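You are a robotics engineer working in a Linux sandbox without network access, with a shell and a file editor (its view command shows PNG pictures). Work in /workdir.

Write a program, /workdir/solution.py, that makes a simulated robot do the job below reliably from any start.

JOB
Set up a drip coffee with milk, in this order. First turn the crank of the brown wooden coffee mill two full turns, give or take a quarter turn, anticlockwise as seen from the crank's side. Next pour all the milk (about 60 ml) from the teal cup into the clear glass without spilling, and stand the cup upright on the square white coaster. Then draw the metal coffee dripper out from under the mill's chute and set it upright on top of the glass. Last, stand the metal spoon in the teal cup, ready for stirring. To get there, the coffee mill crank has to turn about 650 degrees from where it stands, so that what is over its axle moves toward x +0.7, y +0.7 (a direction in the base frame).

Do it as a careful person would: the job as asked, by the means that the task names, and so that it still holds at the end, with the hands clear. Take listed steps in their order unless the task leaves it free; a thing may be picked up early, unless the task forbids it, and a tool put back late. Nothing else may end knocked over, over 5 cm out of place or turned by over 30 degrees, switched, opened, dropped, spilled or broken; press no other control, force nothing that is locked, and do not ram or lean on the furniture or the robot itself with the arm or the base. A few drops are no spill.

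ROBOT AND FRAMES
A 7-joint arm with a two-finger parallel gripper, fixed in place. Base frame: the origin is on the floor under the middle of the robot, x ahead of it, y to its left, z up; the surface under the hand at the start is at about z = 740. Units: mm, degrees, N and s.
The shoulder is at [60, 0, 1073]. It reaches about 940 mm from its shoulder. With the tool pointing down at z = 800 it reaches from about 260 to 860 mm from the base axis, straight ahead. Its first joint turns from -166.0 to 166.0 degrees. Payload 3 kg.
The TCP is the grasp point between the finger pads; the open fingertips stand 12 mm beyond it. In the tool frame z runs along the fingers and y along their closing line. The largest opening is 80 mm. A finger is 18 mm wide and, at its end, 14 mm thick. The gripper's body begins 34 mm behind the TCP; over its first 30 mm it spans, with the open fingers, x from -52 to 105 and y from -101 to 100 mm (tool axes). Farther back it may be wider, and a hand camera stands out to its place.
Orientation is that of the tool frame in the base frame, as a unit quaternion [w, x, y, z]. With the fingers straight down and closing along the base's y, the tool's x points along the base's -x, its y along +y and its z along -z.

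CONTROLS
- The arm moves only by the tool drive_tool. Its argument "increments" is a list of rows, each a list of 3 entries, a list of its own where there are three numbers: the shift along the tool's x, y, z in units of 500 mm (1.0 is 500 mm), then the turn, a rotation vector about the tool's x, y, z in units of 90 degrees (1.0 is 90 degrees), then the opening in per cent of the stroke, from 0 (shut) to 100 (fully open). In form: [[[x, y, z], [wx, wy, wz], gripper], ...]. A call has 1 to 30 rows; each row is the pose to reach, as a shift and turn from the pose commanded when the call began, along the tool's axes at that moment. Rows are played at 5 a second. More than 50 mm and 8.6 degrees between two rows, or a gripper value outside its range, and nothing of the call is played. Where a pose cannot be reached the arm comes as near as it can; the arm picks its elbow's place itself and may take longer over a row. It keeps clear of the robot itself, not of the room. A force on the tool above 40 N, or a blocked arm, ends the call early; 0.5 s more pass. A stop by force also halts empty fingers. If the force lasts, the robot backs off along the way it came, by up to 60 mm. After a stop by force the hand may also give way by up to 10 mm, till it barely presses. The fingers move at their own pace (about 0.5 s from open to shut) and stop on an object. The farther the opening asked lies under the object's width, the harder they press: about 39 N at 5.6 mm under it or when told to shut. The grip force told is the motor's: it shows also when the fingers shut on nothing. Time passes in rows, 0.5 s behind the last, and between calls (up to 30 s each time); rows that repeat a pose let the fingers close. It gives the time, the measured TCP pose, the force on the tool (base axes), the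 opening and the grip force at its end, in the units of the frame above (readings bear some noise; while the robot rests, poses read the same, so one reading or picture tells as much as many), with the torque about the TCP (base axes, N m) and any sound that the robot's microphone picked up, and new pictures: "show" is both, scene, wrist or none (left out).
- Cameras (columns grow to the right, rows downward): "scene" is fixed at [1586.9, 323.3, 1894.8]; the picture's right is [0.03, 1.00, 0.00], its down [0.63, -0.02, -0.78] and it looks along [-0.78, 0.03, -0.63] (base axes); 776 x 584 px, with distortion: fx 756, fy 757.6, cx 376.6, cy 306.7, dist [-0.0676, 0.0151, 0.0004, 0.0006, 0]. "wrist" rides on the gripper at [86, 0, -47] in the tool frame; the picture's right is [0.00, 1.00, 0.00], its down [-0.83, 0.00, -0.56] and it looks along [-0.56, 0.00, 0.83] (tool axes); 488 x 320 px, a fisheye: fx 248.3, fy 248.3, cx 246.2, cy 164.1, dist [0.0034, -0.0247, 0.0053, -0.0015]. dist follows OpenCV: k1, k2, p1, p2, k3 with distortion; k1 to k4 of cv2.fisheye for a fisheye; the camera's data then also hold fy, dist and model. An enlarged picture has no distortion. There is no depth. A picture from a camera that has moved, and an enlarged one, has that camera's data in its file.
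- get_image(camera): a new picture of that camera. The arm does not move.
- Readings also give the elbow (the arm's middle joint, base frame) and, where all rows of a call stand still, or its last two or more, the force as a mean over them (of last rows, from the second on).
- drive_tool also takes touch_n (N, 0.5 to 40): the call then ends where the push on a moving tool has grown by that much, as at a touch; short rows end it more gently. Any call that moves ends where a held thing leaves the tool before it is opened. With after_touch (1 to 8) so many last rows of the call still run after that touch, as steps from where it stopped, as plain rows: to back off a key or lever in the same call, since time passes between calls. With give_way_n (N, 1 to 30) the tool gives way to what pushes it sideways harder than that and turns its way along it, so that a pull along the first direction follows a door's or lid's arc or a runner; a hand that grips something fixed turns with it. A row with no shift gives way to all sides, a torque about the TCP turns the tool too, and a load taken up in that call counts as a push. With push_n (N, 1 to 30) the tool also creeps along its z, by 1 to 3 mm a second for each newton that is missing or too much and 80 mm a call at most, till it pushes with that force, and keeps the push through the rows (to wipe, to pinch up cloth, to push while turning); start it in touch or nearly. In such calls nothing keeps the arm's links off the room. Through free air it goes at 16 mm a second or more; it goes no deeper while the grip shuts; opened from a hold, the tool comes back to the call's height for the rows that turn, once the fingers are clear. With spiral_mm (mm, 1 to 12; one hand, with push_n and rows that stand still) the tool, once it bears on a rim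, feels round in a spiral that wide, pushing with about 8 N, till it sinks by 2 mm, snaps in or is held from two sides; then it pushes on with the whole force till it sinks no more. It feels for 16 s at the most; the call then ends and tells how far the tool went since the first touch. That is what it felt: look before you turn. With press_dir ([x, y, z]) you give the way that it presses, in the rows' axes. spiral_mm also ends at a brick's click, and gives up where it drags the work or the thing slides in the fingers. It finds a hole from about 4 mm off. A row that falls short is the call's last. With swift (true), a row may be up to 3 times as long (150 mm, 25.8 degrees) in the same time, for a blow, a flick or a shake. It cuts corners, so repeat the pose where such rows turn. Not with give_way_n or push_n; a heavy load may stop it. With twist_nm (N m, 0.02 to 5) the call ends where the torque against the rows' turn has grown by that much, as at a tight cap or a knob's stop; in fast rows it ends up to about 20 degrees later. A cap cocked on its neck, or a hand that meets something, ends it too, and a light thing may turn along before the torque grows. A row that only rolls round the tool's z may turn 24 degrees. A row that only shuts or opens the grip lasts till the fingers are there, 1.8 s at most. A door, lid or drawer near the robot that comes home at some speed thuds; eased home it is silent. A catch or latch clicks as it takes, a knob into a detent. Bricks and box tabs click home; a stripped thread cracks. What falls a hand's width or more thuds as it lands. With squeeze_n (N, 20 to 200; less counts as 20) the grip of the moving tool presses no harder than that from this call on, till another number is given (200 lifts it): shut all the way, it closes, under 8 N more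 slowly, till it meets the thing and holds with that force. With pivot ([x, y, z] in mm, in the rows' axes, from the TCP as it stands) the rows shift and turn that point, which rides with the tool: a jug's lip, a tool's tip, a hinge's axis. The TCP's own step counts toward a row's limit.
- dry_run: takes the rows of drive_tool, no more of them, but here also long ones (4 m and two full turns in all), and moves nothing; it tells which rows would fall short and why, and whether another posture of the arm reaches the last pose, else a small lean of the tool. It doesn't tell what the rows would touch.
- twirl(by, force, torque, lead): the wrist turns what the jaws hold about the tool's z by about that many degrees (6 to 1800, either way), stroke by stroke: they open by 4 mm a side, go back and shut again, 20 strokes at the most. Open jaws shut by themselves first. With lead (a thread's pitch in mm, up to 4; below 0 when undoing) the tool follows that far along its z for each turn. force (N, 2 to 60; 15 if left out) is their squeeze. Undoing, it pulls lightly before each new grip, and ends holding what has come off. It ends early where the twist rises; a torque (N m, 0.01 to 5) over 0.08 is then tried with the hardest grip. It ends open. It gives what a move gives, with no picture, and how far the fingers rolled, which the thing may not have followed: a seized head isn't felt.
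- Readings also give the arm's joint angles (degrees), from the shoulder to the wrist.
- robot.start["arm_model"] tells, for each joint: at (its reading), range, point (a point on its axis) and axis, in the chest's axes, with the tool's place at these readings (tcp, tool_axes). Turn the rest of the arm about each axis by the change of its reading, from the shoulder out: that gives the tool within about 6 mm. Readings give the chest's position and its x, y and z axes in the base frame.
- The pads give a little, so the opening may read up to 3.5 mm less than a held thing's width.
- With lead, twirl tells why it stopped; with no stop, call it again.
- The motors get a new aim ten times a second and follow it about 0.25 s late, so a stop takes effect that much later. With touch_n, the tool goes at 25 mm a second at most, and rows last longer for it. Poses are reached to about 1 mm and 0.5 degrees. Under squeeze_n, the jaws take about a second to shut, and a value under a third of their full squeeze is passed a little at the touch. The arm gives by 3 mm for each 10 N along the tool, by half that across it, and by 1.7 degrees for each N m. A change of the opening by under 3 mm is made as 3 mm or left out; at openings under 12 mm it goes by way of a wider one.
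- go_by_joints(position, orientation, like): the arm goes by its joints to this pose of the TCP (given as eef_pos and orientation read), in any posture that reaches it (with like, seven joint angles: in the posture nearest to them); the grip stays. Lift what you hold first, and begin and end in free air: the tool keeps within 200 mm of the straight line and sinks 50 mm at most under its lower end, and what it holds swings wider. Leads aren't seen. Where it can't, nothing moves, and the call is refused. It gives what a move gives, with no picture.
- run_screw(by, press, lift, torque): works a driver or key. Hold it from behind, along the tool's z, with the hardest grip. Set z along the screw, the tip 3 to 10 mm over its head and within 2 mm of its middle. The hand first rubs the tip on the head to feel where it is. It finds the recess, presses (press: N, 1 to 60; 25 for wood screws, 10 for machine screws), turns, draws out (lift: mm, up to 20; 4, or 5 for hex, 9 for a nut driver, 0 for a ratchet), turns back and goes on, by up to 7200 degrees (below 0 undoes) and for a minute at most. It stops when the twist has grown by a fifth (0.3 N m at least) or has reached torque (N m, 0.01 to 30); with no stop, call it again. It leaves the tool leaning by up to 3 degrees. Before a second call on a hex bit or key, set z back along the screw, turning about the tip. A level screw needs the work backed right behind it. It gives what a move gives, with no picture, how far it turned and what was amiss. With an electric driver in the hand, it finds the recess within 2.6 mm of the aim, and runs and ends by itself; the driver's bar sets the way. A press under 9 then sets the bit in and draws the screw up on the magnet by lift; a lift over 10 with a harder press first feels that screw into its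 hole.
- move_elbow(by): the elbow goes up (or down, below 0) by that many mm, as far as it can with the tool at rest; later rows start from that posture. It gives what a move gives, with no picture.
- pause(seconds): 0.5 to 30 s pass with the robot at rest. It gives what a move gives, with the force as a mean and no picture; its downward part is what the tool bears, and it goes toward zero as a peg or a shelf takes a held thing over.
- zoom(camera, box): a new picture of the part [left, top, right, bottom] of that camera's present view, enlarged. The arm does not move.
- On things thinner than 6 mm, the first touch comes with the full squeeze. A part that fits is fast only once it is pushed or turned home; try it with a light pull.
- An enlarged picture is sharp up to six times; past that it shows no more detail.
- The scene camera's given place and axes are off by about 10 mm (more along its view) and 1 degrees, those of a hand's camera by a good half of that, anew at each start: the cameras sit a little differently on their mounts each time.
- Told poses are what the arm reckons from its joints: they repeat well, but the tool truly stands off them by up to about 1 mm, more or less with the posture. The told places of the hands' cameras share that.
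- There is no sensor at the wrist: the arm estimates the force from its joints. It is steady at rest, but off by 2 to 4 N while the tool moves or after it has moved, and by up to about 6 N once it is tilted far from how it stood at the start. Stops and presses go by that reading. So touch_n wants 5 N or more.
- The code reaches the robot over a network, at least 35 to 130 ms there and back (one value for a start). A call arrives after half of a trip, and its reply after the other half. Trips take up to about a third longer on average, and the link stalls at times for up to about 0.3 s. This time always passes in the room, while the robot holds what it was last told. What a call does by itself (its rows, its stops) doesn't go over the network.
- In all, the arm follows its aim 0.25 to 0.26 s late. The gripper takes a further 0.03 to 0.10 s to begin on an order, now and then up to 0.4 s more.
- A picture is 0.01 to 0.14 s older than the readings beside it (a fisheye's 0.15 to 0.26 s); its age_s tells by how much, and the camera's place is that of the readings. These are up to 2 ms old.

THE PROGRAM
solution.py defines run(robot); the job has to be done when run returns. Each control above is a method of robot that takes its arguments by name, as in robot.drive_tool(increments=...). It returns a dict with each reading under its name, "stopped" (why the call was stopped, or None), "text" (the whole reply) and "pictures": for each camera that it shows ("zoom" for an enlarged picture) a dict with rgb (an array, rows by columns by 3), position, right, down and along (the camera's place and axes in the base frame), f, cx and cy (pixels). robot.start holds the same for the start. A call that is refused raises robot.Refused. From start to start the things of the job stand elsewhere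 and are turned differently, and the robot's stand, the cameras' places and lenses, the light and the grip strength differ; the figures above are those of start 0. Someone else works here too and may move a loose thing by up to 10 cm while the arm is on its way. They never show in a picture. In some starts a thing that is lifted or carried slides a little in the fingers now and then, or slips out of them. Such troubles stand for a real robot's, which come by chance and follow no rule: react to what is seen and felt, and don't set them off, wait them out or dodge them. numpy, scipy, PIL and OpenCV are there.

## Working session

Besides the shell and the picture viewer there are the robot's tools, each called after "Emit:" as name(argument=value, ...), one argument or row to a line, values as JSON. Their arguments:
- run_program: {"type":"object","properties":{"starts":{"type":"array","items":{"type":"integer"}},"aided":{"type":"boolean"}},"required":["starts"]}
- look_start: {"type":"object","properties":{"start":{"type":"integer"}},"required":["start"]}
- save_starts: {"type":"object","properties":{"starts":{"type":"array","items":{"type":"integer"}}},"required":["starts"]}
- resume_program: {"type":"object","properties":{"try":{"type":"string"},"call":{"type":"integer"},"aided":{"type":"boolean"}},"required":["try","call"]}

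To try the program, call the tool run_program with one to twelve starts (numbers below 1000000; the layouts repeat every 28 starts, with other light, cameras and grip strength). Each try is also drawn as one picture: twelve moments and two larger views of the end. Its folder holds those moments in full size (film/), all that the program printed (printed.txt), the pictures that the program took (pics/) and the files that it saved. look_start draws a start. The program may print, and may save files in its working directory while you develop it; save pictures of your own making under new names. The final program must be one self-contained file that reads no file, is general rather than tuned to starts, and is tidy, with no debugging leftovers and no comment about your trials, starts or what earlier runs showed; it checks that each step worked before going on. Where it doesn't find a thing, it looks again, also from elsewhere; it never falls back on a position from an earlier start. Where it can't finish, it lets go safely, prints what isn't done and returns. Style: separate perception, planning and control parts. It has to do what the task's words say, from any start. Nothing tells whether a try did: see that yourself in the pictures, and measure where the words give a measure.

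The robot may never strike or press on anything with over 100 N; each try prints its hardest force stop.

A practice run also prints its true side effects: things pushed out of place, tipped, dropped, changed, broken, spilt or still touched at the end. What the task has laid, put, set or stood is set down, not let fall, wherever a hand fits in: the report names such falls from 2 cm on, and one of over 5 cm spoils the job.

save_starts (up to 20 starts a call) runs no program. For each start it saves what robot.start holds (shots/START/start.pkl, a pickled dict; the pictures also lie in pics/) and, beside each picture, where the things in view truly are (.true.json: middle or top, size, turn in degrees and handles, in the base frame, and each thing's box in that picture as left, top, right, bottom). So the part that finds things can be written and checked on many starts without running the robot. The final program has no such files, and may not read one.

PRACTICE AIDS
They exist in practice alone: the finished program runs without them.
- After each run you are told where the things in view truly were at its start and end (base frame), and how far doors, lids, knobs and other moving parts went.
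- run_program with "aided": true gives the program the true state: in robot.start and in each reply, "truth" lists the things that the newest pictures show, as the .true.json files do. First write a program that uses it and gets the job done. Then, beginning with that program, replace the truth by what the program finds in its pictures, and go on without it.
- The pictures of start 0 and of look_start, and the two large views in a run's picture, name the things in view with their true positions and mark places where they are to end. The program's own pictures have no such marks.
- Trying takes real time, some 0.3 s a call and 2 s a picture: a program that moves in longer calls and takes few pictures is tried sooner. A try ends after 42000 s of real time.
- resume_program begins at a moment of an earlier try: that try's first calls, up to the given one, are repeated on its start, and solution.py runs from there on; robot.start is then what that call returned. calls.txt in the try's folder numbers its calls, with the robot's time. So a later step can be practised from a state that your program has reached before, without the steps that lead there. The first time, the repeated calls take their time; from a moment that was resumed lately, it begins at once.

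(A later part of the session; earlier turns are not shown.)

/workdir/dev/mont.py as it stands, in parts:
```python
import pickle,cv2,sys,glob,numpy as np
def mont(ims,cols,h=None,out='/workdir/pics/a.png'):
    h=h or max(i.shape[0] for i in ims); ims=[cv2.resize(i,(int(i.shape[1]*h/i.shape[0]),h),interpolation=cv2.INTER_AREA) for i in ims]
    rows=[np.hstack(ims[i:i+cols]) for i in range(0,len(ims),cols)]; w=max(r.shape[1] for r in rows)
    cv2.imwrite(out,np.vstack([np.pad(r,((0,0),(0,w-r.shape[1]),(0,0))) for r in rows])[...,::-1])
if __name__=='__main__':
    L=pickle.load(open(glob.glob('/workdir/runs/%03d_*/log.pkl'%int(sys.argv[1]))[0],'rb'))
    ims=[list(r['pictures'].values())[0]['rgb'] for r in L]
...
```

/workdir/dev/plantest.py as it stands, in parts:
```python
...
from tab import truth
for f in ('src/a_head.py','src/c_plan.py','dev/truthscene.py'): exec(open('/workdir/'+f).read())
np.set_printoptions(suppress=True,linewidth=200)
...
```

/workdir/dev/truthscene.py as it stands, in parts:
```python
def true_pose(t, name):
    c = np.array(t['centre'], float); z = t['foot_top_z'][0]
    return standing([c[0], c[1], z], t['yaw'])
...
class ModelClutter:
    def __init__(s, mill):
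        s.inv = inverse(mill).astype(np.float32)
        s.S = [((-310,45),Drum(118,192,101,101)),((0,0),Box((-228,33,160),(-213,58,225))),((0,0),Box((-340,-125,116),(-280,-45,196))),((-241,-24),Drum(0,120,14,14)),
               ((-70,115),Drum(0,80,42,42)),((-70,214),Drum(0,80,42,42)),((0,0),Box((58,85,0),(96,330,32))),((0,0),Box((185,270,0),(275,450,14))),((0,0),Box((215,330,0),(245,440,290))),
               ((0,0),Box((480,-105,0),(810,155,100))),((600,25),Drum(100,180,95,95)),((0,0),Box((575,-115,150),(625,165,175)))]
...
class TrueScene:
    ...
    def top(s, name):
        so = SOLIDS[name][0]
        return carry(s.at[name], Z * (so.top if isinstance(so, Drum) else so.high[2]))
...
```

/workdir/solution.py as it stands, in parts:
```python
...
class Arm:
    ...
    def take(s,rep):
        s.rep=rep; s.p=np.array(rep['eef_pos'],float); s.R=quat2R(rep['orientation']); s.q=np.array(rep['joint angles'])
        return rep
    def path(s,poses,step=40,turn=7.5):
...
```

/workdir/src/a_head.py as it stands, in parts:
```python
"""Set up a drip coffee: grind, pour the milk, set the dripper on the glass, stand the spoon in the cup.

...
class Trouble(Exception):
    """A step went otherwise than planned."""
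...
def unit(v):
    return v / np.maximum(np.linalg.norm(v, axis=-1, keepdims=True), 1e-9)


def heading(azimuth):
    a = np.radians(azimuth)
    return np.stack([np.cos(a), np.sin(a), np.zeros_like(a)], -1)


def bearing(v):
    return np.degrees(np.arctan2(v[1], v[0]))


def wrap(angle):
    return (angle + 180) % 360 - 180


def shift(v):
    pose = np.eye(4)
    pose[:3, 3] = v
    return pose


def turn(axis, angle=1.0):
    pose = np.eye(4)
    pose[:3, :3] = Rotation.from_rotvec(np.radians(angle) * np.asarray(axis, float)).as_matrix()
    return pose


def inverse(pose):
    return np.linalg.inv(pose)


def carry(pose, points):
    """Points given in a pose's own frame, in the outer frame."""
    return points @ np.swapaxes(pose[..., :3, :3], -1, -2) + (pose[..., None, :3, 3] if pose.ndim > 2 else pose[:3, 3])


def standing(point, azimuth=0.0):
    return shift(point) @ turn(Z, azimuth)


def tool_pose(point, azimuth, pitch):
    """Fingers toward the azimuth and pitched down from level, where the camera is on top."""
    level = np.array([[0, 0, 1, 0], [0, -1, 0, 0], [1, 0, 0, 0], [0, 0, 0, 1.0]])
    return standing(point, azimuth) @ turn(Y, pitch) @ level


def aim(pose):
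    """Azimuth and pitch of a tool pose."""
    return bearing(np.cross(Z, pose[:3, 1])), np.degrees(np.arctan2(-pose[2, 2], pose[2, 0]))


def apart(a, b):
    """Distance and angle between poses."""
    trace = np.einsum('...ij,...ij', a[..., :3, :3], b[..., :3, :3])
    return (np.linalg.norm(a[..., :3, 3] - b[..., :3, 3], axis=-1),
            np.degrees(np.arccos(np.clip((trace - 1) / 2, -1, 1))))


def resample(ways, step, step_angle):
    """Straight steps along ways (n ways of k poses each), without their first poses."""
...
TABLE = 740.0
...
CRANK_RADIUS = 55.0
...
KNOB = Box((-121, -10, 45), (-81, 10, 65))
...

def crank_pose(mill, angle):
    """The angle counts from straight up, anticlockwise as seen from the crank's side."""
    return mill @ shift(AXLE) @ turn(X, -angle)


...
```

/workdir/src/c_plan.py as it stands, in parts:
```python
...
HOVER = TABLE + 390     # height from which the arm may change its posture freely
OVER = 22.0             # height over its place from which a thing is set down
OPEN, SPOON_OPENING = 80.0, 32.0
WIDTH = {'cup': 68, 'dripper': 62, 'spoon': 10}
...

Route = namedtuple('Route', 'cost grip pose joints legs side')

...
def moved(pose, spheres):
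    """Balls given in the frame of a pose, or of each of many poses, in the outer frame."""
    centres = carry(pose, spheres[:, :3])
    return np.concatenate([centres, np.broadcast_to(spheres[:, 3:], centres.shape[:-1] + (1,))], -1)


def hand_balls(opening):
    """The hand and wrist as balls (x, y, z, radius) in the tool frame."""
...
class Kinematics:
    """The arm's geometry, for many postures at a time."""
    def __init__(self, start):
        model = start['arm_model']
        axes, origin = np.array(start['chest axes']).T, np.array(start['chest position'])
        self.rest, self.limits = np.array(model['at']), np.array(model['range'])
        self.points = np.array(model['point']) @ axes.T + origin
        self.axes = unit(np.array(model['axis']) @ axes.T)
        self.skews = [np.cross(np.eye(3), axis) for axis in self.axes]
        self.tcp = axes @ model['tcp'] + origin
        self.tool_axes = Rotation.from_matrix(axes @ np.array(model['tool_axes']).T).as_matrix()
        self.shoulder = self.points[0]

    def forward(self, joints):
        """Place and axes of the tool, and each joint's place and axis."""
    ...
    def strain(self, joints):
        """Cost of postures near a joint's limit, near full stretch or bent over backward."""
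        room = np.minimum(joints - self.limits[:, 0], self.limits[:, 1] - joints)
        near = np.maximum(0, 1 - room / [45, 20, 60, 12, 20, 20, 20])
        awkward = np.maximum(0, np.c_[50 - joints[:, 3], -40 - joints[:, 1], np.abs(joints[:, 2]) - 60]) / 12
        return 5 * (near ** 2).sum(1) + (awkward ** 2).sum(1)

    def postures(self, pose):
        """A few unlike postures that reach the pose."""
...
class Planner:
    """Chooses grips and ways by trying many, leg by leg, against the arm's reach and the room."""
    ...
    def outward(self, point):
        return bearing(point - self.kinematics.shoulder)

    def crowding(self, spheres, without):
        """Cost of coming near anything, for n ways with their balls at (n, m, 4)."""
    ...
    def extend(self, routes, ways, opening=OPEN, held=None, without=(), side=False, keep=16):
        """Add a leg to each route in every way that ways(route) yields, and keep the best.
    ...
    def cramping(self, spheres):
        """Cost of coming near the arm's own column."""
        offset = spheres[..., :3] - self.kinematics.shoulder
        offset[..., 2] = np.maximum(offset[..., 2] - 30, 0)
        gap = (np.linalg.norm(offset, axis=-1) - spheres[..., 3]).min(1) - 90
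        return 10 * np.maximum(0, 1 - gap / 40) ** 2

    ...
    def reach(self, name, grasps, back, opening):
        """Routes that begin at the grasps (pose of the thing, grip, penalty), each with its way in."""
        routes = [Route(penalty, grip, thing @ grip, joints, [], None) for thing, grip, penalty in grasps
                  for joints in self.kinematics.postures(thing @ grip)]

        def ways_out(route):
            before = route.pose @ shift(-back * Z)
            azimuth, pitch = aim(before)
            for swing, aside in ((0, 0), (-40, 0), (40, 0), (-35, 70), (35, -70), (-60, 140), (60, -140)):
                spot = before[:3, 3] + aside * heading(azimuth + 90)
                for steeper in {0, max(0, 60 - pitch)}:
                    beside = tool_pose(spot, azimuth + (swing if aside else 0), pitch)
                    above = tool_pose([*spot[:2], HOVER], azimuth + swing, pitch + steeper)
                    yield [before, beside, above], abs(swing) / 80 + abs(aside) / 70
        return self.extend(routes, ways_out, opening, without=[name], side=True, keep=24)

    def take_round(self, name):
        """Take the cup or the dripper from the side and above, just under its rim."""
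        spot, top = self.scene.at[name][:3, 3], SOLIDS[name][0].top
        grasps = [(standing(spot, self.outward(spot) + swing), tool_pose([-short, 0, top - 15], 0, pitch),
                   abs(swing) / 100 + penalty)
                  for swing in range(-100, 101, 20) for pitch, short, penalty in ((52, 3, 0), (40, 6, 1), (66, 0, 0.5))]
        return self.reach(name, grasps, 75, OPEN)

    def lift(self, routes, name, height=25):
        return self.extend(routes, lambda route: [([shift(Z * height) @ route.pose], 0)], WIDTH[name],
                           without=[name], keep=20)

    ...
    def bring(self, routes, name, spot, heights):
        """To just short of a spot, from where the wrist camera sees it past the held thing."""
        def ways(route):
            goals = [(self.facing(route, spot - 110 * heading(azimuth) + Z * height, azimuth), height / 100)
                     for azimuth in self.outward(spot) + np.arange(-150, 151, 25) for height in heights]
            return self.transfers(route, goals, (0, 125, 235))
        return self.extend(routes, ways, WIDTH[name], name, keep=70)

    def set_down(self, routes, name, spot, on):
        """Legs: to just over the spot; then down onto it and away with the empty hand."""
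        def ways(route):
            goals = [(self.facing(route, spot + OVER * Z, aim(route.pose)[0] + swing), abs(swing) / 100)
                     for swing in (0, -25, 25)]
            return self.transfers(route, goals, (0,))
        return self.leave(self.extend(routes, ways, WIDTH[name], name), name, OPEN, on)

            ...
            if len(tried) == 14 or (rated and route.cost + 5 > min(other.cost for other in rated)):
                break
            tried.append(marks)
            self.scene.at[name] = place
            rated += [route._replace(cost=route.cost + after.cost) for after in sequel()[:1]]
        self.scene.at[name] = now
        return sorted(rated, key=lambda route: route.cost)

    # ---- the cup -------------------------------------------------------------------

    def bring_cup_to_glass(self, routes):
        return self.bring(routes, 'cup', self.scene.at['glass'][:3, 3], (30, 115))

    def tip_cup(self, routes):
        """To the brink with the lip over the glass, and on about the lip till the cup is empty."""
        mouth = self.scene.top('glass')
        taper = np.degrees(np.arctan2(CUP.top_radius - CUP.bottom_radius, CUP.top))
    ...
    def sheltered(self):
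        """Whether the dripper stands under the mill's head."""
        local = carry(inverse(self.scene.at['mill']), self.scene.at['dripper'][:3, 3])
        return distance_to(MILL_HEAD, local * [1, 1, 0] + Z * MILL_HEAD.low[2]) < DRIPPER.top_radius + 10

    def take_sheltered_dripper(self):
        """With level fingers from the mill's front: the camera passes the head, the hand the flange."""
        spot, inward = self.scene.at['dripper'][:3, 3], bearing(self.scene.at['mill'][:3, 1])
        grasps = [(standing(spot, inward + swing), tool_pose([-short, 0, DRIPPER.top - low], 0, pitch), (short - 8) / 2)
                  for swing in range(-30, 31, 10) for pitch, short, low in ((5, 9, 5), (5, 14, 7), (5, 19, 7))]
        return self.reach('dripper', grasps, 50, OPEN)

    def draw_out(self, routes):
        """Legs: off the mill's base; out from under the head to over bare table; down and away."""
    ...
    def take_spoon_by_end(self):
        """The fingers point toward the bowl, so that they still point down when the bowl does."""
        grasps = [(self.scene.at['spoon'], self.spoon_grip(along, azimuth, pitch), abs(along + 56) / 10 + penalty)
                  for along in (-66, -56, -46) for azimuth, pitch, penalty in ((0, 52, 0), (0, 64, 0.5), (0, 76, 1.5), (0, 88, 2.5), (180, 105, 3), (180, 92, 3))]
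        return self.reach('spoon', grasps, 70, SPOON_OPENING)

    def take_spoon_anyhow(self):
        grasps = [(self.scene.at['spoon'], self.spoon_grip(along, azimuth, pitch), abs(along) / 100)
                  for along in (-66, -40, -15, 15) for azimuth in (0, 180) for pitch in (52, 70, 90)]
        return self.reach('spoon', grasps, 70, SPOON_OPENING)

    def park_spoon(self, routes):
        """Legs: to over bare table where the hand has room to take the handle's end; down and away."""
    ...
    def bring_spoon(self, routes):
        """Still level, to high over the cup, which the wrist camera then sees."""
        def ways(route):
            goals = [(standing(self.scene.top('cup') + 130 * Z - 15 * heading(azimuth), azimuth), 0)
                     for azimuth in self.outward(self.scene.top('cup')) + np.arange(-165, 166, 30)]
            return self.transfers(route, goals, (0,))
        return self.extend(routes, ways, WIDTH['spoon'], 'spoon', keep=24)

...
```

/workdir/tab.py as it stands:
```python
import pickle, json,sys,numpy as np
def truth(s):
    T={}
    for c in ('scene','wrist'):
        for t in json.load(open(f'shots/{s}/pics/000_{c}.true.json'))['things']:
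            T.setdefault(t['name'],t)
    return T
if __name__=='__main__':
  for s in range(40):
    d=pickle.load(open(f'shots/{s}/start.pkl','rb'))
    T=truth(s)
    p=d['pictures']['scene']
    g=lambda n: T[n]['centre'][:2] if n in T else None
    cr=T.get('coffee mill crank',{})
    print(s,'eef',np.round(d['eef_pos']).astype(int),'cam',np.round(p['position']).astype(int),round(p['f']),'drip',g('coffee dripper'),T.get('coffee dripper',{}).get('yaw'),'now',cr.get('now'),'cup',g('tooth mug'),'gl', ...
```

```bash
cd /workdir; python - <<'E'
s=open('src/c_plan.py').read()
a=s.index("        def ways_out(route):"); b=s.index("    def take_round")
s=s[:a]+'''        return self.extend(routes, lambda route: self.ways_up(route.pose @ shift(-back * Z)), opening,
                           without=[name], side=True, keep=24)

    @staticmethod
    def ways_up(low):
        """Ways between a low pose and the hovering height, straight or stepping aside first."""
        azimuth, pitch = aim(low)
        for swing, aside in ((0, 0), (-40, 0), (40, 0), (-35, 70), (35, -70), (-60, 140), (60, -140)):
            beside = shift(aside * heading(azimuth + 90)) @ low
            swung = shift(beside[:3, 3]) @ turn(Z, swing) @ shift(-beside[:3, 3]) @ beside
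            for steeper in {0, np.clip(pitch, 60, 120) - pitch}:
                above = shift(Z * max(0, HOVER - low[2, 3])) @ swung @ turn(Y, -steeper)
                yield [low, swung if aside else low, above], abs(swing) / 80 + abs(aside) / 70

    def sweep(self, start, end):
        """Cost of going from one posture to another by the joints."""
        tcp, axes, _, _ = self.kinematics.forward(np.linspace(start, end, 20))
        poses = np.tile(np.eye(4), (20, 1, 1))
        poses[:, :3, :3], poses[:, :3, 3] = axes, tcp
        spheres = moved(poses, hand_balls(OPEN)).reshape(1, -1, 4)
        return (self.crowding(spheres, ()) + self.cramping(spheres))[0]

    def viewpoint(self, target, distance, swing, elevation):
        """Tool pose with the wrist camera on the robot's side of a target, looking at it."""
        azimuth = self.outward(target) + swing
        sight = heading(azimuth) * np.cos(np.radians(elevation)) - Z * np.sin(np.radians(elevation))
        return tool_pose(target - distance * sight, azimuth + 180, 180 - elevation - CAMERA_TILT) @ shift(-CAMERA_PLACE)

'''+s[b:]
s=s.replace('''    # ---- the cup ---''','''    # ---- the crank -----------------------------------------------------------------

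    def strokes(self, start, end):
        """Poses of each stroke from one crank angle to another, and whether it pinches the knob."""
        mill = self.scene.at['mill']
        while start < end:
            stroke = next(stroke for stroke in STROKES if stroke.start <= start % 360 < stroke.end)
            offset = start - start % 360
            stop = min(end, offset + stroke.end)
            poses = []
            for angle in np.linspace(start, stop, int((stop - start) / 5) + 2):
                roll = np.interp(angle - offset, [stroke.start, stroke.end], stroke.rolls)
                knob = carry(crank_pose(np.eye(4), angle), np.array([KNOB.low[0] + 10, 0, CRANK_RADIUS]))
                poses.append(mill @ shift(knob) @ turn(X, roll) @ tool_pose([0, 0, 0], 0, 90 - stroke.lean) @ shift(-Z))
            yield poses, stroke.pinch, stop
            start = stop

    def off_knob(self, pose):
        """The pose drawn back square to the axle."""
        axle = self.scene.at['mill'][:3, 0]
        return shift(-70 * unit(pose[:3, 2] - axle * (axle @ pose[:3, 2]))) @ pose

    def take_knob(self, angle):
        """Routes onto the knob, from postures that can also make a whole turn."""
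        poses = [pose for stroke, _, _ in self.strokes(angle, angle + 360) for pose in (stroke[0], stroke[-1])]
        routes = [Route(0, np.eye(4), poses[0], joints, [], None) for joints in self.kinematics.postures(poses[0])]
        routes = self.extend(routes, lambda route: self.ways_up(self.off_knob(route.pose)), KNOB_OPENING,
                             without=['crank', 'mill'], side=True)
        return self.extend(routes, lambda route: [(poses, 0)], KNOB_OPENING, without=['crank', 'mill'])

    # ---- the cup ---''')
s=s.replace("OPEN, SPOON_OPENING = 80.0, 32.0","OPEN, KNOB_OPENING, SPOON_OPENING = 80.0, 36.0, 32.0")
s=s.replace("Route = namedtuple",'''# The knob is fixed to the crank and the mill is loose, so the hand either rolls along with the
# knob (pinch) or lets it turn between the fingers.  Rolls are about the axle, at the stroke's
# start and end; the lean is toward the mill.  They keep the hand and its camera off the mill.
Stroke = namedtuple('Stroke', 'start end rolls lean pinch')
STROKES = [Stroke(0, 45, (72, 27), 25, True), Stroke(45, 70, (68, 43), 32, True),
           Stroke(70, 90, (63, 43), 32, True), Stroke(90, 110, (60, 40), 32, True),
           Stroke(110, 185, (48, 54), 34, False), Stroke(185, 230, (60, 15), 28, True),
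           Stroke(230, 295, (75, 10), 22, True), Stroke(295, 360, (50, 50), 20, False)]

Route = namedtuple''')
open('src/c_plan.py','w').write(s)
s=open('src/a_head.py').read()
s=s.replace("def crank_pose(","CAMERA_PLACE, CAMERA_TILT = np.array([86, 0, -47.0]), 34.0      # in the tool frame\n\n\ndef crank_pose(").replace("BOWL]}\n\n\nCAMERA","BOWL]}\n\nCAMERA")
open('src/a_head.py','w').write(s)
E
cat > src/d_control.py <<'E'
# ======================================================================================
# Control
# ======================================================================================

class Arm:
    """The robot's controls in terms of poses."""

    def __init__(self, robot):
        self.robot = robot
        self.read(robot.start)
        self.goal, self.opening = self.pose, OPEN

    def read(self, reply):
        self.pose = shift(reply['eef_pos'])
        self.pose[:3, :3] = Rotation.from_quat(np.roll(reply['orientation'], -1)).as_matrix()
        self.joints, self.width = np.array(reply['joint angles']), reply['width']
        return reply

    def drive(self, poses, **options):
        """Play the poses as rows; tells why the arm stopped early, if it did."""
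        for chunk in np.array_split(poses, (len(poses) + 21) // 22):
            rows = [[(row[:3, 3] / 500).tolist(), (Rotation.from_matrix(row[:3, :3]).as_rotvec(degrees=True) / 90).tolist(),
                     100 * self.opening / OPEN] for row in inverse(self.goal) @ chunk]
            reply = self.read(self.robot.drive_tool(increments=rows, **options))
            length, angle = apart(self.pose, chunk[-1])
            if reply['stopped'] or length > 12 or angle > 5:
                self.goal = self.pose
                return reply['stopped'] or 'the arm fell short'
            self.goal = chunk[-1]
        return None

    def move(self, way, step=35, step_angle=7, smooth=False, **options):
        """Along the way, halting briefly at its corners unless it is smooth."""
        poses = []
        for start, end in zip([self.goal, *way], way):
            if max(apart(start, end)) > 0.05:
                poses += list(resample(np.array([[start, end]]), step, step_angle)[0]) + ([] if smooth else [end])
        stop = self.drive(np.array(poses), **options) if poses else None
        if stop:
            raise Trouble(stop)

    def feel(self, pose, step):
        """Toward the pose; tells whether the tool touched something on the way."""
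        stop = self.drive(resample(np.array([[self.goal, pose]]), step, 7)[0], touch_n=6)
        if stop and 'left' in stop:
            raise Trouble(stop)
        return stop is not None

    def jaws(self, opening, squeeze=200):
        self.opening = opening
        self.drive(np.array([self.goal, self.goal]), squeeze_n=squeeze)

    def go_by_joints(self, pose, joints):
        quaternion = np.roll(Rotation.from_matrix(pose[:3, :3]).as_quat(), 1)
        reply = self.read(self.robot.go_by_joints(position=pose[:3, 3].tolist(), orientation=quaternion.tolist(),
                                                  like=joints.tolist()))
        self.goal = self.pose if reply['stopped'] else pose
        if reply['stopped']:
            raise Trouble(reply['stopped'])

    def wait(self, seconds):
        self.read(self.robot.pause(seconds=seconds))


class Barista:
    """Does the steps of the job, looking before each move that needs it and checking after."""

    def __init__(self, robot):
        self.robot, self.arm, self.scene = robot, Arm(robot), Scene()
        self.planner = Planner(Kinematics(robot.start), self.scene)
        self.held, self.grip = None, np.eye(4)
        self.crank_start = self.crank_angle = None
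        self.poured = False

    # ---- getting about ---------------------------------------------------------------

    def here(self):
        return [Route(0, self.grip, self.arm.goal, self.arm.joints, [], None)]

    def rise(self):
        """Empty-handed up to the hovering height."""
        if self.arm.goal[2, 3] < HOVER - 20:
            routes = self.planner.extend(self.here(), lambda route: self.planner.ways_up(route.pose), self.arm.opening)
            self.arm.move(routes[0].legs[0] if routes else [shift(Z * (HOVER - self.arm.goal[2, 3])) @ self.arm.goal])

    def hover(self, pose, joints=None):
        """To a high pose in the posture given, by way of a folded posture if the direct way is tight."""
        self.rise()
        kinematics = self.planner.kinematics
        if joints is None:
            joints = self.planner.first(kinematics.postures(pose), 'hover there')
        if self.planner.sweep(self.arm.joints, joints) < 2:
            try:
                return self.arm.go_by_joints(pose, joints)
            except self.robot.Refused:
                pass
        for posture in (self.arm.joints, joints):
            tcp = kinematics.forward(posture[None])[0][0]
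            azimuth = self.planner.outward(tcp)
            folded = np.array([[azimuth, -15, 0, 120, 0, 70, np.clip(posture[6], -120, 60)]])
            tcp, axes, _, _ = kinematics.forward(folded)
            between = shift(tcp[0])
            between[:3, :3] = axes[0]
            self.arm.go_by_joints(between, folded[0])
        return self.arm.go_by_joints(pose, joints)

    # ---- looking ---------------------------------------------------------------------

    def picture(self, target=None, radius=0):
        """A wrist picture, enlarged on the ball round the target if there is one."""
        self.arm.wait(0.5)
        box = self.scene.window(self.robot.start['pictures']['wrist'], self.arm.pose, target, radius)
        if box is None:
            return self.scene.view(self.robot.get_image(camera='wrist'), 'wrist', self.arm.pose)
        return self.scene.view(self.robot.zoom(camera='wrist', box=box), 'zoom', self.arm.pose)

    def view_from(self, target, distance, swing, elevation, radius=None):
        pose = self.planner.viewpoint(target, distance, swing, elevation)
        self.hover(shift(Z * max(0, HOVER - 60 - pose[2, 3])) @ pose)
        return self.picture() if radius is None else self.picture(target, radius)

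    def survey(self):
        camera = self.robot.start['pictures']['scene']
        eye, sight = np.array(camera['position']), np.array(camera['along'])
        middle = self.planner.outward(eye + sight * (TABLE + 50 - eye[2]) / sight[2])
        shoulder = self.planner.kinematics.shoulder * [1, 1, 0]
        views = []
        for aside, reach, swing, elevation in ((-36, 540, 20, 62), (-36, 500, -25, 82), (-12, 520, 30, 82), (-12, 560, -25, 62),
                                               (12, 560, 25, 62), (12, 520, -30, 82), (36, 500, 25, 82), (36, 540, -20, 62)):
            views.append(self.view_from(shoulder + reach * heading(middle + aside) + (TABLE + 50) * Z, 480, swing, elevation))
        self.scene.survey(views)

    def look_at_mill(self):
        target = carry(self.scene.at['mill'], np.array([-40, 0, 140.0]))
        views = [self.view_from(target, 340, swing, elevation, 140) for swing, elevation in ((-50, 62), (0, 80), (35, 58))]
        angle = self.scene.refind_mill(views)
        self.crank_angle = angle if self.crank_angle is None else self.crank_angle + wrap(angle - self.crank_angle)

    def look_for(self, *names):
        """Find things afresh, from high up."""
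        for name in names:
            target = self.scene.top(name)
            views = [self.view_from(target, 400, swing, elevation, 170) for swing, elevation in ((-25, 64), (25, 76))]
            if not self.scene.refind(name, views, 130):
                raise Trouble(f'the {name} is not to be seen')

    def glance(self, name):
        """Update a thing's place from where the hand is; tells how far it has moved."""
        before = self.scene.at[name]
        if not self.scene.refind(name, [self.picture(self.scene.top(name), 140)], 110):
            raise Trouble(f'the {name} is not where it was')
        return sum(apart(before, self.scene.at[name]))

    # ---- taking and setting down -------------------------------------------------------

    def take(self, name, routes, opening):
        """Go the best route's way in, aim again from close by, and close on the thing."""
        route = self.planner.first(routes, f'take the {name}')
        (before, beside, above), joints = route.side
        planned = self.scene.at[name]
        self.hover(above, joints)
        self.arm.jaws(opening)
        self.arm.move([beside, before])
        if self.glance(name) > 20:
            self.arm.move([beside, above])
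            raise Trouble(f'the {name} has been moved')
        grasp = self.scene.at[name] @ inverse(planned) @ before @ shift(route.back * Z)
        self.arm.move([self.scene.at[name] @ inverse(planned) @ before])
        if self.arm.feel(grasp, 5) and apart(self.arm.pose, grasp)[0] > 4:
            raise Trouble(f'the fingers met something short of the {name}')
        self.arm.jaws(0)
        if abs(self.arm.width - WIDTH[name]) > 7:
            raise Trouble(f'the fingers missed the {name}')
        self.held, self.grip = name, route.grip
        return route

    def go(self, routes, purpose, legs=1):
        """Carry the held thing along the first legs of the best route."""
        route = self.planner.first(routes, purpose)
        for leg in route.legs[:legs]:
            self.arm.move(leg, step=25, step_angle=6)
        return route

    def check_hold(self):
        """Measure how the held thing sits in the fingers."""
        if abs(self.arm.width - WIDTH[self.held]) > 9:
            raise Trouble(f'the {self.held} has slipped out')
        self.grip = self.scene.grip_on(self.held, self.picture(), self.grip)

    def put(self, way, opening):
        """Lower the held thing till it stands, let go and draw back."""
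        down, away = way
        near = shift(Z * min(12, self.arm.goal[2, 3] - down[2, 3])) @ down
        if not (self.arm.feel(near, 5) or self.arm.feel(shift(-8 * Z) @ down, 1.5)):
            raise Trouble(f'there is nothing under the {self.held}')
        if self.arm.pose[2, 3] - down[2, 3] > 18:
            raise Trouble(f'the {self.held} met something on its way down')
        self.scene.at[self.held] = self.scene.settled(self.held, self.arm.pose @ inverse(self.grip))
        self.arm.jaws(opening)
        self.held, self.grip = None, np.eye(4)
        self.arm.move([self.arm.goal @ inverse(down) @ away], step=15)

    # ---- the steps ---------------------------------------------------------------------

    def grind(self):
        self.look_at_mill()
        if self.crank_start is None:
            self.crank_start = self.crank_angle
        end = self.crank_start + CRANK_TURN
        (before, beside, above), joints = self.planner.first(self.planner.take_knob(self.crank_angle), 'take the knob').side
        self.hover(above, joints)
        self.arm.jaws(KNOB_OPENING)
        self.arm.move([beside, before])
        self.picture()
        for i, (poses, pinch, angle) in enumerate(self.planner.strokes(self.crank_angle, end)):
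            if i == 0 and self.arm.feel(poses[0], 5):
                raise Trouble('the fingers met something short of the knob')
            self.arm.move(poses[:1], smooth=True)
            self.arm.jaws(0 if pinch else 22.5, squeeze=20)
            if pinch and not 16 < self.arm.width < 23:
                raise Trouble('the fingers missed the knob')
            self.arm.move(poses[1:], smooth=True)
            self.crank_angle = angle
            self.arm.jaws(KNOB_OPENING)
        self.arm.move([self.planner.off_knob(self.arm.goal)])
        self.scene.at['crank'] = crank_pose(self.scene.at['mill'], self.crank_angle)
        self.look_at_mill()

    def pour(self):
        plan = self.planner
        self.look_for('glass', 'cup')
        self.take('cup', plan.tip_cup(plan.bring_cup_to_glass(plan.lift(plan.take_round('cup'), 'cup'))), OPEN)
        self.go(plan.tip_cup(plan.bring_cup_to_glass(plan.lift(self.here(), 'cup'))), 'bring the cup to the glass', 2)
        self.glance('glass')
        self.check_hold()
        upright = self.arm.goal
        way = plan.first(plan.tip_cup(self.here()), 'pour').legs[0]
        self.arm.move(way[:1], step=10, step_angle=4)
        self.arm.move(way[1:], step=10, step_angle=2, smooth=True)
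        self.arm.wait(3)
        self.picture()
        self.arm.move(way[-2::-1] + [upright], step=15, step_angle=5, smooth=True)
        self.check_hold()
        self.poured = True

    def stand_cup(self):
        plan = self.planner
        spot = self.scene.top('coaster')
        self.go(plan.set_down(plan.bring(self.here(), 'cup', spot, (30, 115)), 'cup', spot, 'coaster'), 'bring the cup to the coaster')
        self.glance('coaster')
        self.check_hold()
        self.put(self.go(plan.set_down(self.here(), 'cup', self.scene.top('coaster'), 'coaster'), 'set the cup down').legs[1], OPEN)
        self.look_for('cup')

    def cap_glass(self):
        plan = self.planner
        if plan.sheltered():
            self.take('dripper', plan.draw_out(plan.take_sheltered_dripper()), OPEN)
            self.put(self.go(plan.draw_out(self.here()), 'draw the dripper out', 2).legs[2], OPEN)
        self.take('dripper', plan.cap_glass(plan.lift(plan.take_round('dripper'), 'dripper')), OPEN)
        self.go(plan.cap_glass(plan.lift(self.here(), 'dripper')), 'bring the dripper to the glass', 2)
        self.glance('glass')
        self.check_hold()
        self.put(self.go(plan.set_down(self.here(), 'dripper', self.scene.top('glass'), 'glass'), 'set the dripper down').legs[1], OPEN)
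        self.look_for('dripper')

    def stand_spoon(self):
        plan = self.planner
        self.look_for('spoon')

        def direct():
            return plan.stand_spoon(plan.bring_spoon(plan.lift(plan.take_spoon_by_end(), 'spoon')))
        routes = direct()
        if not routes or routes[0].cost > 12:
            parking = plan.park_spoon(plan.lift(plan.take_spoon_anyhow(), 'spoon'))
            if parking and (not routes or parking[0].cost < routes[0].cost):
                self.take('spoon', parking, SPOON_OPENING)
                self.put(self.go(plan.park_spoon(plan.lift(self.here(), 'spoon')), 'put the spoon aside', 2).legs[2], SPOON_OPENING)
                routes = direct()
        self.take('spoon', routes, SPOON_OPENING)
        self.go(plan.stand_spoon(plan.bring_spoon(plan.lift(self.here(), 'spoon'))), 'bring the spoon to the cup', 2)
        self.glance('cup')
        self.check_hold()
        self.put(self.go(plan.stand_spoon(self.here()), 'stand the spoon in the cup').legs[1], SPOON_OPENING)
        self.look_for('cup')


CRANK_TURN = 685


E
cat > dev/aided.py <<'E'
import pickle, time
NAMES = {'cup': 'tooth mug', 'glass': 'glass', 'coaster': 'blank coaster', 'dripper': 'coffee dripper', 'spoon': 'spoon'}
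LOG = []
class Scene(TrueScene):
    T = {}
    def __init__(s): pass
    def window(s, camera, tool, target, radius):
        if target is None: return None
        L = carry(inverse(tool), target) - CAMERA_PLACE
        x, y, z = L[1], L @ [-.829, 0, -.559], L @ [-.559, 0, .829]
        r = np.hypot(x, y) + 1e-9; t = np.arctan2(r, z); c = np.array([camera['cx'], camera['cy']]) + camera['f'] * t * np.array([x, y]) / r
        h = camera['f'] * np.arctan(radius / np.linalg.norm(L))
        if h > 140: return None
        c = np.clip(c, h, [487 - h, 319 - h])
        return [int(c[0] - h), int(c[1] - h), int(c[0] + h), int(c[1] + h)]
    def view(s, reply, key, tool):
        for t in reply['truth']: s.T[t['name']] = t
        LOG.append(dict(pic=reply['pictures'][key], tool=tool, truth=dict(s.T), fresh=[t['name'] for t in reply['truth']], held=B.held, grip=B.grip, opening=B.arm.width, step=STEP[0], at=dict(getattr(s, 'at', {}))))
        return tool
    def survey(s, views): pass
    def refind_mill(s, views):
        c = s.T['coffee mill crank']; ax = np.array(c['axis'])
        if 'coffee mill' in s.T and np.abs(wrap(s.T['coffee mill']['yaw'] - bearing(-ax))) < 2: yaw = s.T['coffee mill']['yaw']
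        else: yaw = bearing(-ax)
        m = standing(c['pivot'], yaw) @ shift([70, 5, -142]); m[2, 3] = TABLE
        s.at['mill'] = m; s.at['crank'] = crank_pose(m, c['now']); print('mill', m[:3, 3].round(1), yaw, c['now'])
        return c['now']
    def refind(s, name, views, r):
        t = s.T[NAMES[name]]; P = true_pose(t, name)
        if name == 'spoon':
            if apart(P, s.at[name])[1] > 90: P = P @ turn(Z, 180)
        else: P = standing(P[:3, 3], bearing(s.at[name][:3, 0]))
        print('   refind', name, P[:3, 3], 'moved', np.round(apart(P, s.at[name]), 1), 'tilt', t.get('tilt'))
        s.at[name] = P; return True
    def grip_on(s, name, tool, grip):
        t = s.T[NAMES[name]]; P = tool @ inverse(grip); mid = carry(P, Z * {'cup': 50, 'dripper': 30, 'spoon': 5}[name])
        print('   in hand', name, 'off', (np.array(t['centre']) - mid).round(1), 'tilt', t.get('tilt'), 'w', B.arm.width)
        return grip
    def settled(s, name, P): return standing(P[:3, 3], bearing(P[:3, 0]))
_drive = Arm.drive
def drive(self, poses, **o):
    r = _drive(self, poses, **o)
    if r: print('   STOP', r, self.pose[:3, 3], 'wanted', poses[-1][:3, 3].round(1), self.joints.round())
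    return r
Arm.drive = drive
_first = Planner.first
def first(routes, purpose):
    r = _first(routes, purpose)
    if hasattr(r, 'cost'): print(' plan', purpose, 'cost %.1f' % r.cost, 'aim', np.round(aim(r.pose)), r.joints.round())
    return r
Planner.first = staticmethod(first)
STEP = ['']
def run(robot):
    global B
    np.set_printoptions(suppress=True, linewidth=200)
    B = Barista(robot)
    for t in robot.start['truth']: Scene.T[t['name']] = t
    TrueScene.__init__(B.scene, Scene.T)
    try:
        for step in STEPS:
            STEP[0] = step; print('==', step); getattr(B, step)()
    except Trouble as e: print('TROUBLE', e)
    finally: pickle.dump(LOG, open('log.pkl', 'wb'))
E
python - <<'E'
s=open('/workdir/src/c_plan.py').read()
s=s.replace("'cost grip pose joints legs side')","'cost grip pose joints legs side grasp')")
s=s.replace("Route(penalty, grip, thing @ grip, joints, [], None)","Route(penalty, grip, thing @ grip, joints, [], None, thing @ grip)").replace("poses[0], joints, [], None)","poses[0], joints, [], None, poses[0])")
open('/workdir/src/c_plan.py','w').write(s)
s=open('/workdir/src/d_control.py').read()
s=s.replace("self.arm.joints, [], None)]","self.arm.joints, [], None, None)]").replace("@ before @ shift(route.back * Z)","@ route.grasp")
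open('/workdir/src/d_control.py','w').write(s)
E
cat > dev/mk_aided.sh <<'E'
cd /workdir; (cat src/a_head.py src/c_plan.py src/d_control.py dev/truthscene.py dev/aided.py; echo "STEPS='$1'.split()") > solution.py; python -c "import ast;ast.parse(open('solution.py').read())"
E
python - <<'E'
import sys; sys.path.insert(0,'/workdir')
from tab import *
import numpy as np
T=truth(0); print(np.array(T['coffee mill crank']['pivot'])-T['coffee mill hopper']['pivot'])
E
sh dev/mk_aided.sh "pour stand_cup cap_glass stand_spoon"
```

```text
[-53.  46. -24.]
```

Emit:
run_program(
  starts=[6],
  aided=true,
)

```text
start 6: the program ran to its end; ended at 83 s after 49 calls; force stops 0; side effects: none; picture: runs/010_start6/film.png
truly, at the start (base frame, mm): coffee mill crank middle [240.0, 595.0, 897.0], turned to 70.0 degrees (shut 0.0, open 360.0); tooth mug middle [520.0, 216.0, 790.0], turned -31.0 degrees; glass middle [473.0, 363.0, 788.0], turned 5.0 degrees; blank coaster middle [566.0, 501.0, 742.0], turned -143.0 degrees; coffee dripper middle [269.0, 495.0, 782.0], turned -45.0 degrees; spoon middle [410.0, 212.0, 745.0], turned -45.0 degrees; noodle pot middle [721.0, 99.0, 880.0], turned 45.0 degrees
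truly, at the end (base frame, mm): coffee mill crank middle [240.0, 595.0, 897.0], turned to 70.0 degrees (shut 0.0, open 360.0); tooth mug middle [566.0, 502.0, 794.0], turned -28.0 degrees; glass middle [473.0, 363.0, 788.0], turned 5.0 degrees; blank coaster middle [566.0, 501.0, 742.0], turned -143.0 degrees; coffee dripper middle [269.0, 495.0, 782.0], turned -45.0 degrees; spoon middle [410.0, 212.0, 745.0], turned -45.0 degrees; coffee mill hopper middle [279.0, 506.0, 930.0], turned to 0.0 degrees (shut 0.0, open 5.0); lime press lever middle [727.0, 628.0, 1127.0], turned to -0.0 degrees (shut 0.0, open 63.0); lime press ram middle [714.0, 615.0, 974.0], slid to -0.0 (shut 0.0, open 49.0); coffee mill middle [281.0, 507.0, 822.0], turned -45.0 degrees; lime press middle [707.0, 608.0, 883.0], turned 135.0 degrees; sunday lid middle [406.0, 524.0, 764.0], turned to -0.0 degrees (shut 0.0, open 95.0); saturday lid middle [430.0, 548.0, 764.0], turned to -0.0 degrees (shut 0.0, open 95.0); friday lid middle [454.0, 572.0, 764.0], turned to -0.0 degrees (shut 0.0, open 95.0); thursday lid middle [479.0, 596.0, 764.0], turned to -0.0 degrees (shut 0.0, open 95.0); vitamin tablet middle [409.0, 522.0, 746.0], turned -135.0 degrees
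truly, parts that move: coffee mill crank turns from 0 (shut) to 360 (open) degrees: 70 at the start, 70 to 70 on the way, 70 at the end; coffee mill hopper turns from 0 (shut) to 5 (open) degrees: 0 at the start, 0 to 0 on the way, 0 at the end; sunday lid turns from 0 (shut) to 95 (open) degrees: -0 at the start, -0 to -0 on the way, -0 at the end; saturday lid turns from 0 (shut) to 95 (open) degrees: -0 at the start, -0 to -0 on the way, -0 at the end; friday lid turns from 0 (shut) to 95 (open) degrees: -0 at the start, -0 to -0 on the way, -0 at the end; lime press lever turns from 0 (shut) to 63 (open) degrees: -0 at the start, -0 to -0 on the way, -0 at the end; lime press ram slides from 0 (shut) to 49 (open) mm: -0 at the start, -0 to -0 on the way, -0 at the end; camping stove knob turns from 0 (shut) to 160 (open) degrees: 0 at the start, 0 to 0 on the way, 0 at the end
== pour
   refind glass [473. 363. 740.] moved [0. 0.] tilt 0
   refind cup [520. 216. 740.] moved [0. 0.] tilt 0
 plan take the cup cost 4.9 aim [-59. 157.] [ -22.   41.   51.  123.   48.   52. -135.]
   refind cup [520. 216. 740.] moved [0. 0.] tilt 0
 plan bring the cup to the glass cost 3.9 aim [-59. 157.] [ -24.   42.   53.  123.   46.   51. -134.]
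   refind glass [473. 363. 740.] moved [0. 0.] tilt 0
   in hand cup off [0.3 0.5 0. ] tilt 0 w 66.0
 plan pour cost 2.4 aim [-59. 157.] [ -25.   43.   54.  123.   44.   50. -133.]
   in hand cup off [0.3 0.  0.6] tilt 0 w 65.8
== stand_cup
 plan bring the cup to the coaster cost 1.5 aim [-30.  52.] [ 44.  41.  14.  90. -57.  61. -61.]
   refind coaster [566. 501. 740.] moved [0. 0.] tilt 0
   in hand cup off [0.2 0.5 0.9] tilt 0 w 65.8
 plan set the cup down cost 0.2 aim [-30.  52.] [ 44.  41.  14.  90. -57.  61. -61.]
   STOP stopped in row 13: the force on the tool changed by as much as was asked; the commanded pose now lies on the row's line, as far along as the tool got [563.8 503.1 828.8] wanted [563.4 502.5 821. ] [ 43.  48.  12.  88. -59.  56. -60.]
TROUBLE no clear way to hover there
```

View /workdir/runs/010_start6/film.png

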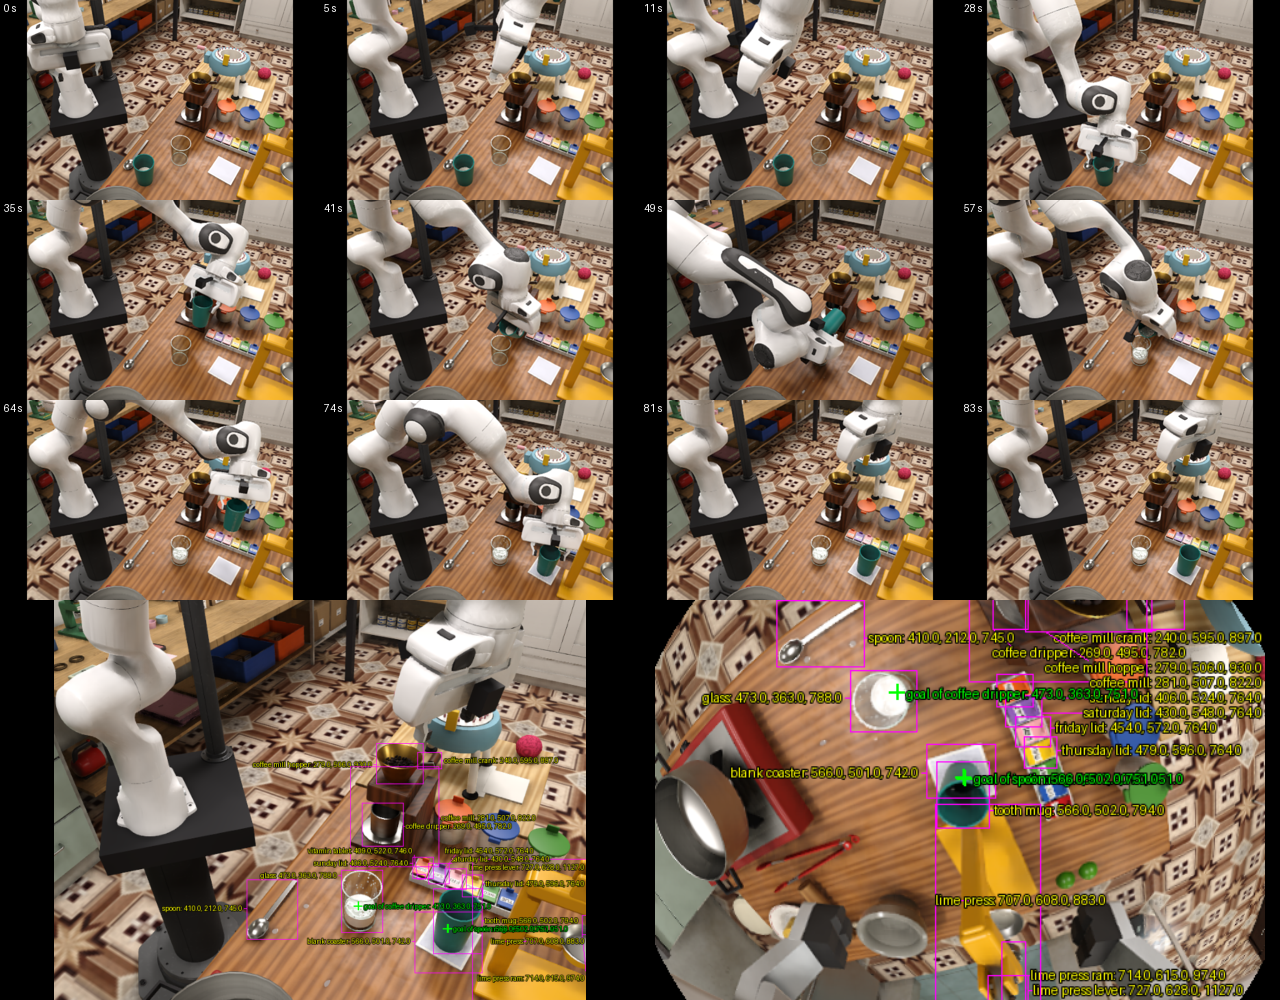

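```bash
cd /workdir; cat > dev/mont2.py <<'E'
import sys,pickle,numpy as np,cv2,glob
run=glob.glob('/workdir/runs/%s_*'%sys.argv[1])[0]; L=pickle.load(open(run+'/log.pkl','rb')); cols=int(sys.argv[2]); H=int(sys.argv[3])
idx=[int(x) for x in sys.argv[4].split(',')] if len(sys.argv)>4 else range(len(L))
ims=[]
for i in idx:
    im=L[i]['pic']['rgb']; s=H/488; im=cv2.resize(im,None,fx=s,fy=s,interpolation=cv2.INTER_AREA); c=np.zeros((H,H,3),np.uint8); c[:im.shape[0],:im.shape[1]]=im[:H,:H]
    cv2.putText(c,'%d %s'%(i,L[i].get('step','')),(3,14),0,.5,(0,255,0),1); ims.append(c)
while len(ims)%cols: ims.append(np.zeros_like(ims[0]))
cv2.imwrite('/workdir/pics/a.png',np.vstack([np.hstack(ims[i:i+cols]) for i in range(0,len(ims),cols)])[...,::-1])
E
python dev/mont2.py 010 4 380; cat runs/010_start6/calls.txt | cut -c1-150 | tail -32
```

```text
18 28.4 s drive_tool
19 30.1 s drive_tool
20 31.5 s drive_tool
21 35.5 s drive_tool
22 36.5 s pause
23 36.6 s get_image
24 37.7 s pause
25 37.8 s get_image
26 40.8 s drive_tool
27 45.0 s drive_tool
28 49.1 s drive_tool
29 52.7 s pause
30 53.8 s pause
31 53.9 s get_image
32 57.1 s drive_tool
33 60.1 s drive_tool
34 61.1 s pause
35 61.2 s get_image
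36 63.6 s drive_tool
37 64.7 s pause
38 64.8 s zoom
39 65.8 s pause
40 65.9 s get_image
41 68.7 s drive_tool
42 69.7 s drive_tool
43 72.8 s drive_tool
44 74.0 s drive_tool
45 75.8 s drive_tool
46 78.2 s drive_tool
47 81.5 s go_by_joints
48 82.5 s pause
49 82.6 s zoom
```

View /workdir/pics/a.png

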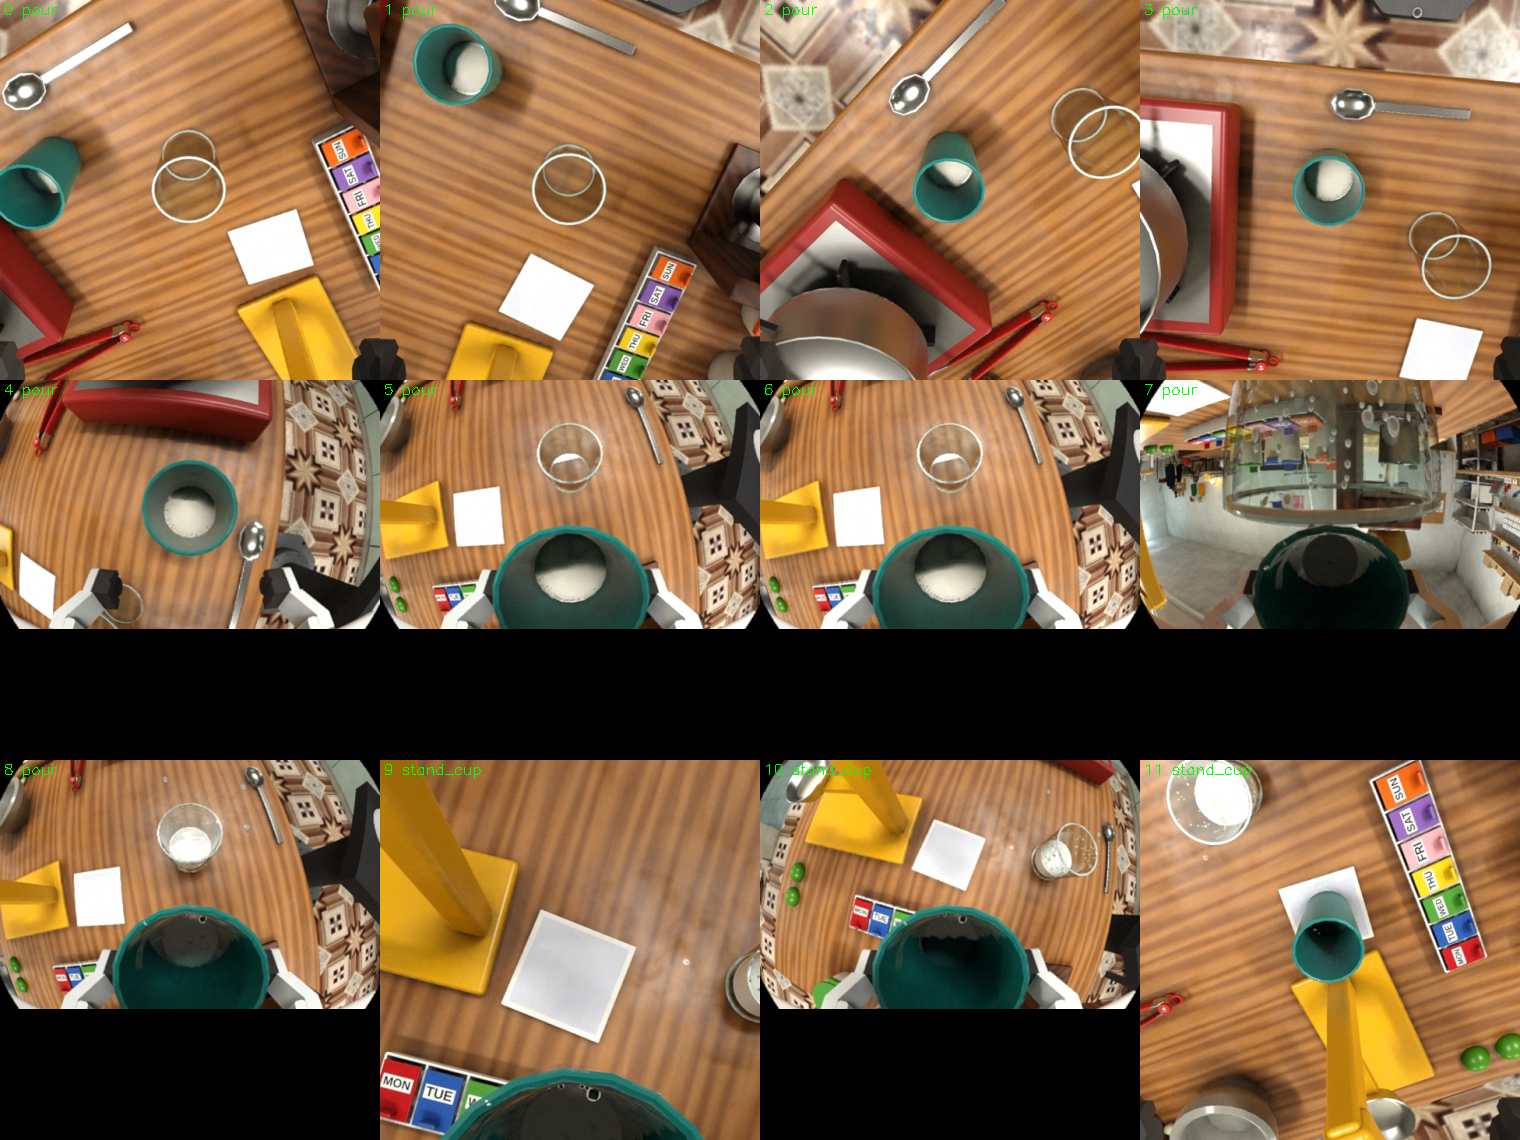

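```bash
cd /workdir; python - <<'E'
s=open('src/c_plan.py').read()
a=s.index("    def viewpoint("); b=s.index("    def take_round")
s=s[:a]+'''    def viewpoint(self, target, distance, swing, elevation):
        """High pose and posture with the wrist camera looking at a target, as steeply as the arm can."""
        azimuth = self.outward(target) + swing
        for slope in range(elevation, 30, -6):
            sight = heading(azimuth) * np.cos(np.radians(slope)) - Z * np.sin(np.radians(slope))
            for far in range(distance, distance + 300, 20):
                pose = tool_pose(target - far * sight, azimuth + 180, 180 - slope - CAMERA_TILT) @ shift(-CAMERA_PLACE)
                if pose[2, 3] > HOVER - 60:
                    break
            for joints in self.kinematics.postures(pose)[:1]:
                if self.kinematics.strain(joints[None])[0] + self.sweep(joints, joints) < 1.5:
                    return pose, joints
        raise Trouble('there is no place to look from')

'''+s[b:]
open('src/c_plan.py','w').write(s)
s=open('src/d_control.py').read()
s=s.replace('''        pose = self.planner.viewpoint(target, distance, swing, elevation)
        self.hover(shift(Z * max(0, HOVER - 60 - pose[2, 3])) @ pose)
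''','''        self.hover(*self.planner.viewpoint(target, distance, swing, elevation))
''')
s=s.replace('''def hover(self, pose, joints=None):''','def hover(self, pose, joints):').replace('''        if joints is None:
            joints = self.planner.first(kinematics.postures(pose), 'hover there')
''','')
s=s.replace("if self.arm.goal[2, 3] < HOVER - 20:","if self.arm.goal[2, 3] < HOVER - 65:")
open('src/d_control.py','w').write(s)
s=open('dev/truthscene.py').read()
s=s.replace("Box((215,330,0),(245,440,290))","Box((215,285,0),(245,315,290))),((0,0),Box((210,300,200),(250,440,290))),((0,0),Box((220,370,290),(240,440,460))")
open('dev/truthscene.py','w').write(s)
E
sh dev/mk_aided.sh "survey grind pour stand_cup cap_glass stand_spoon"
```

```text
(no output)
```

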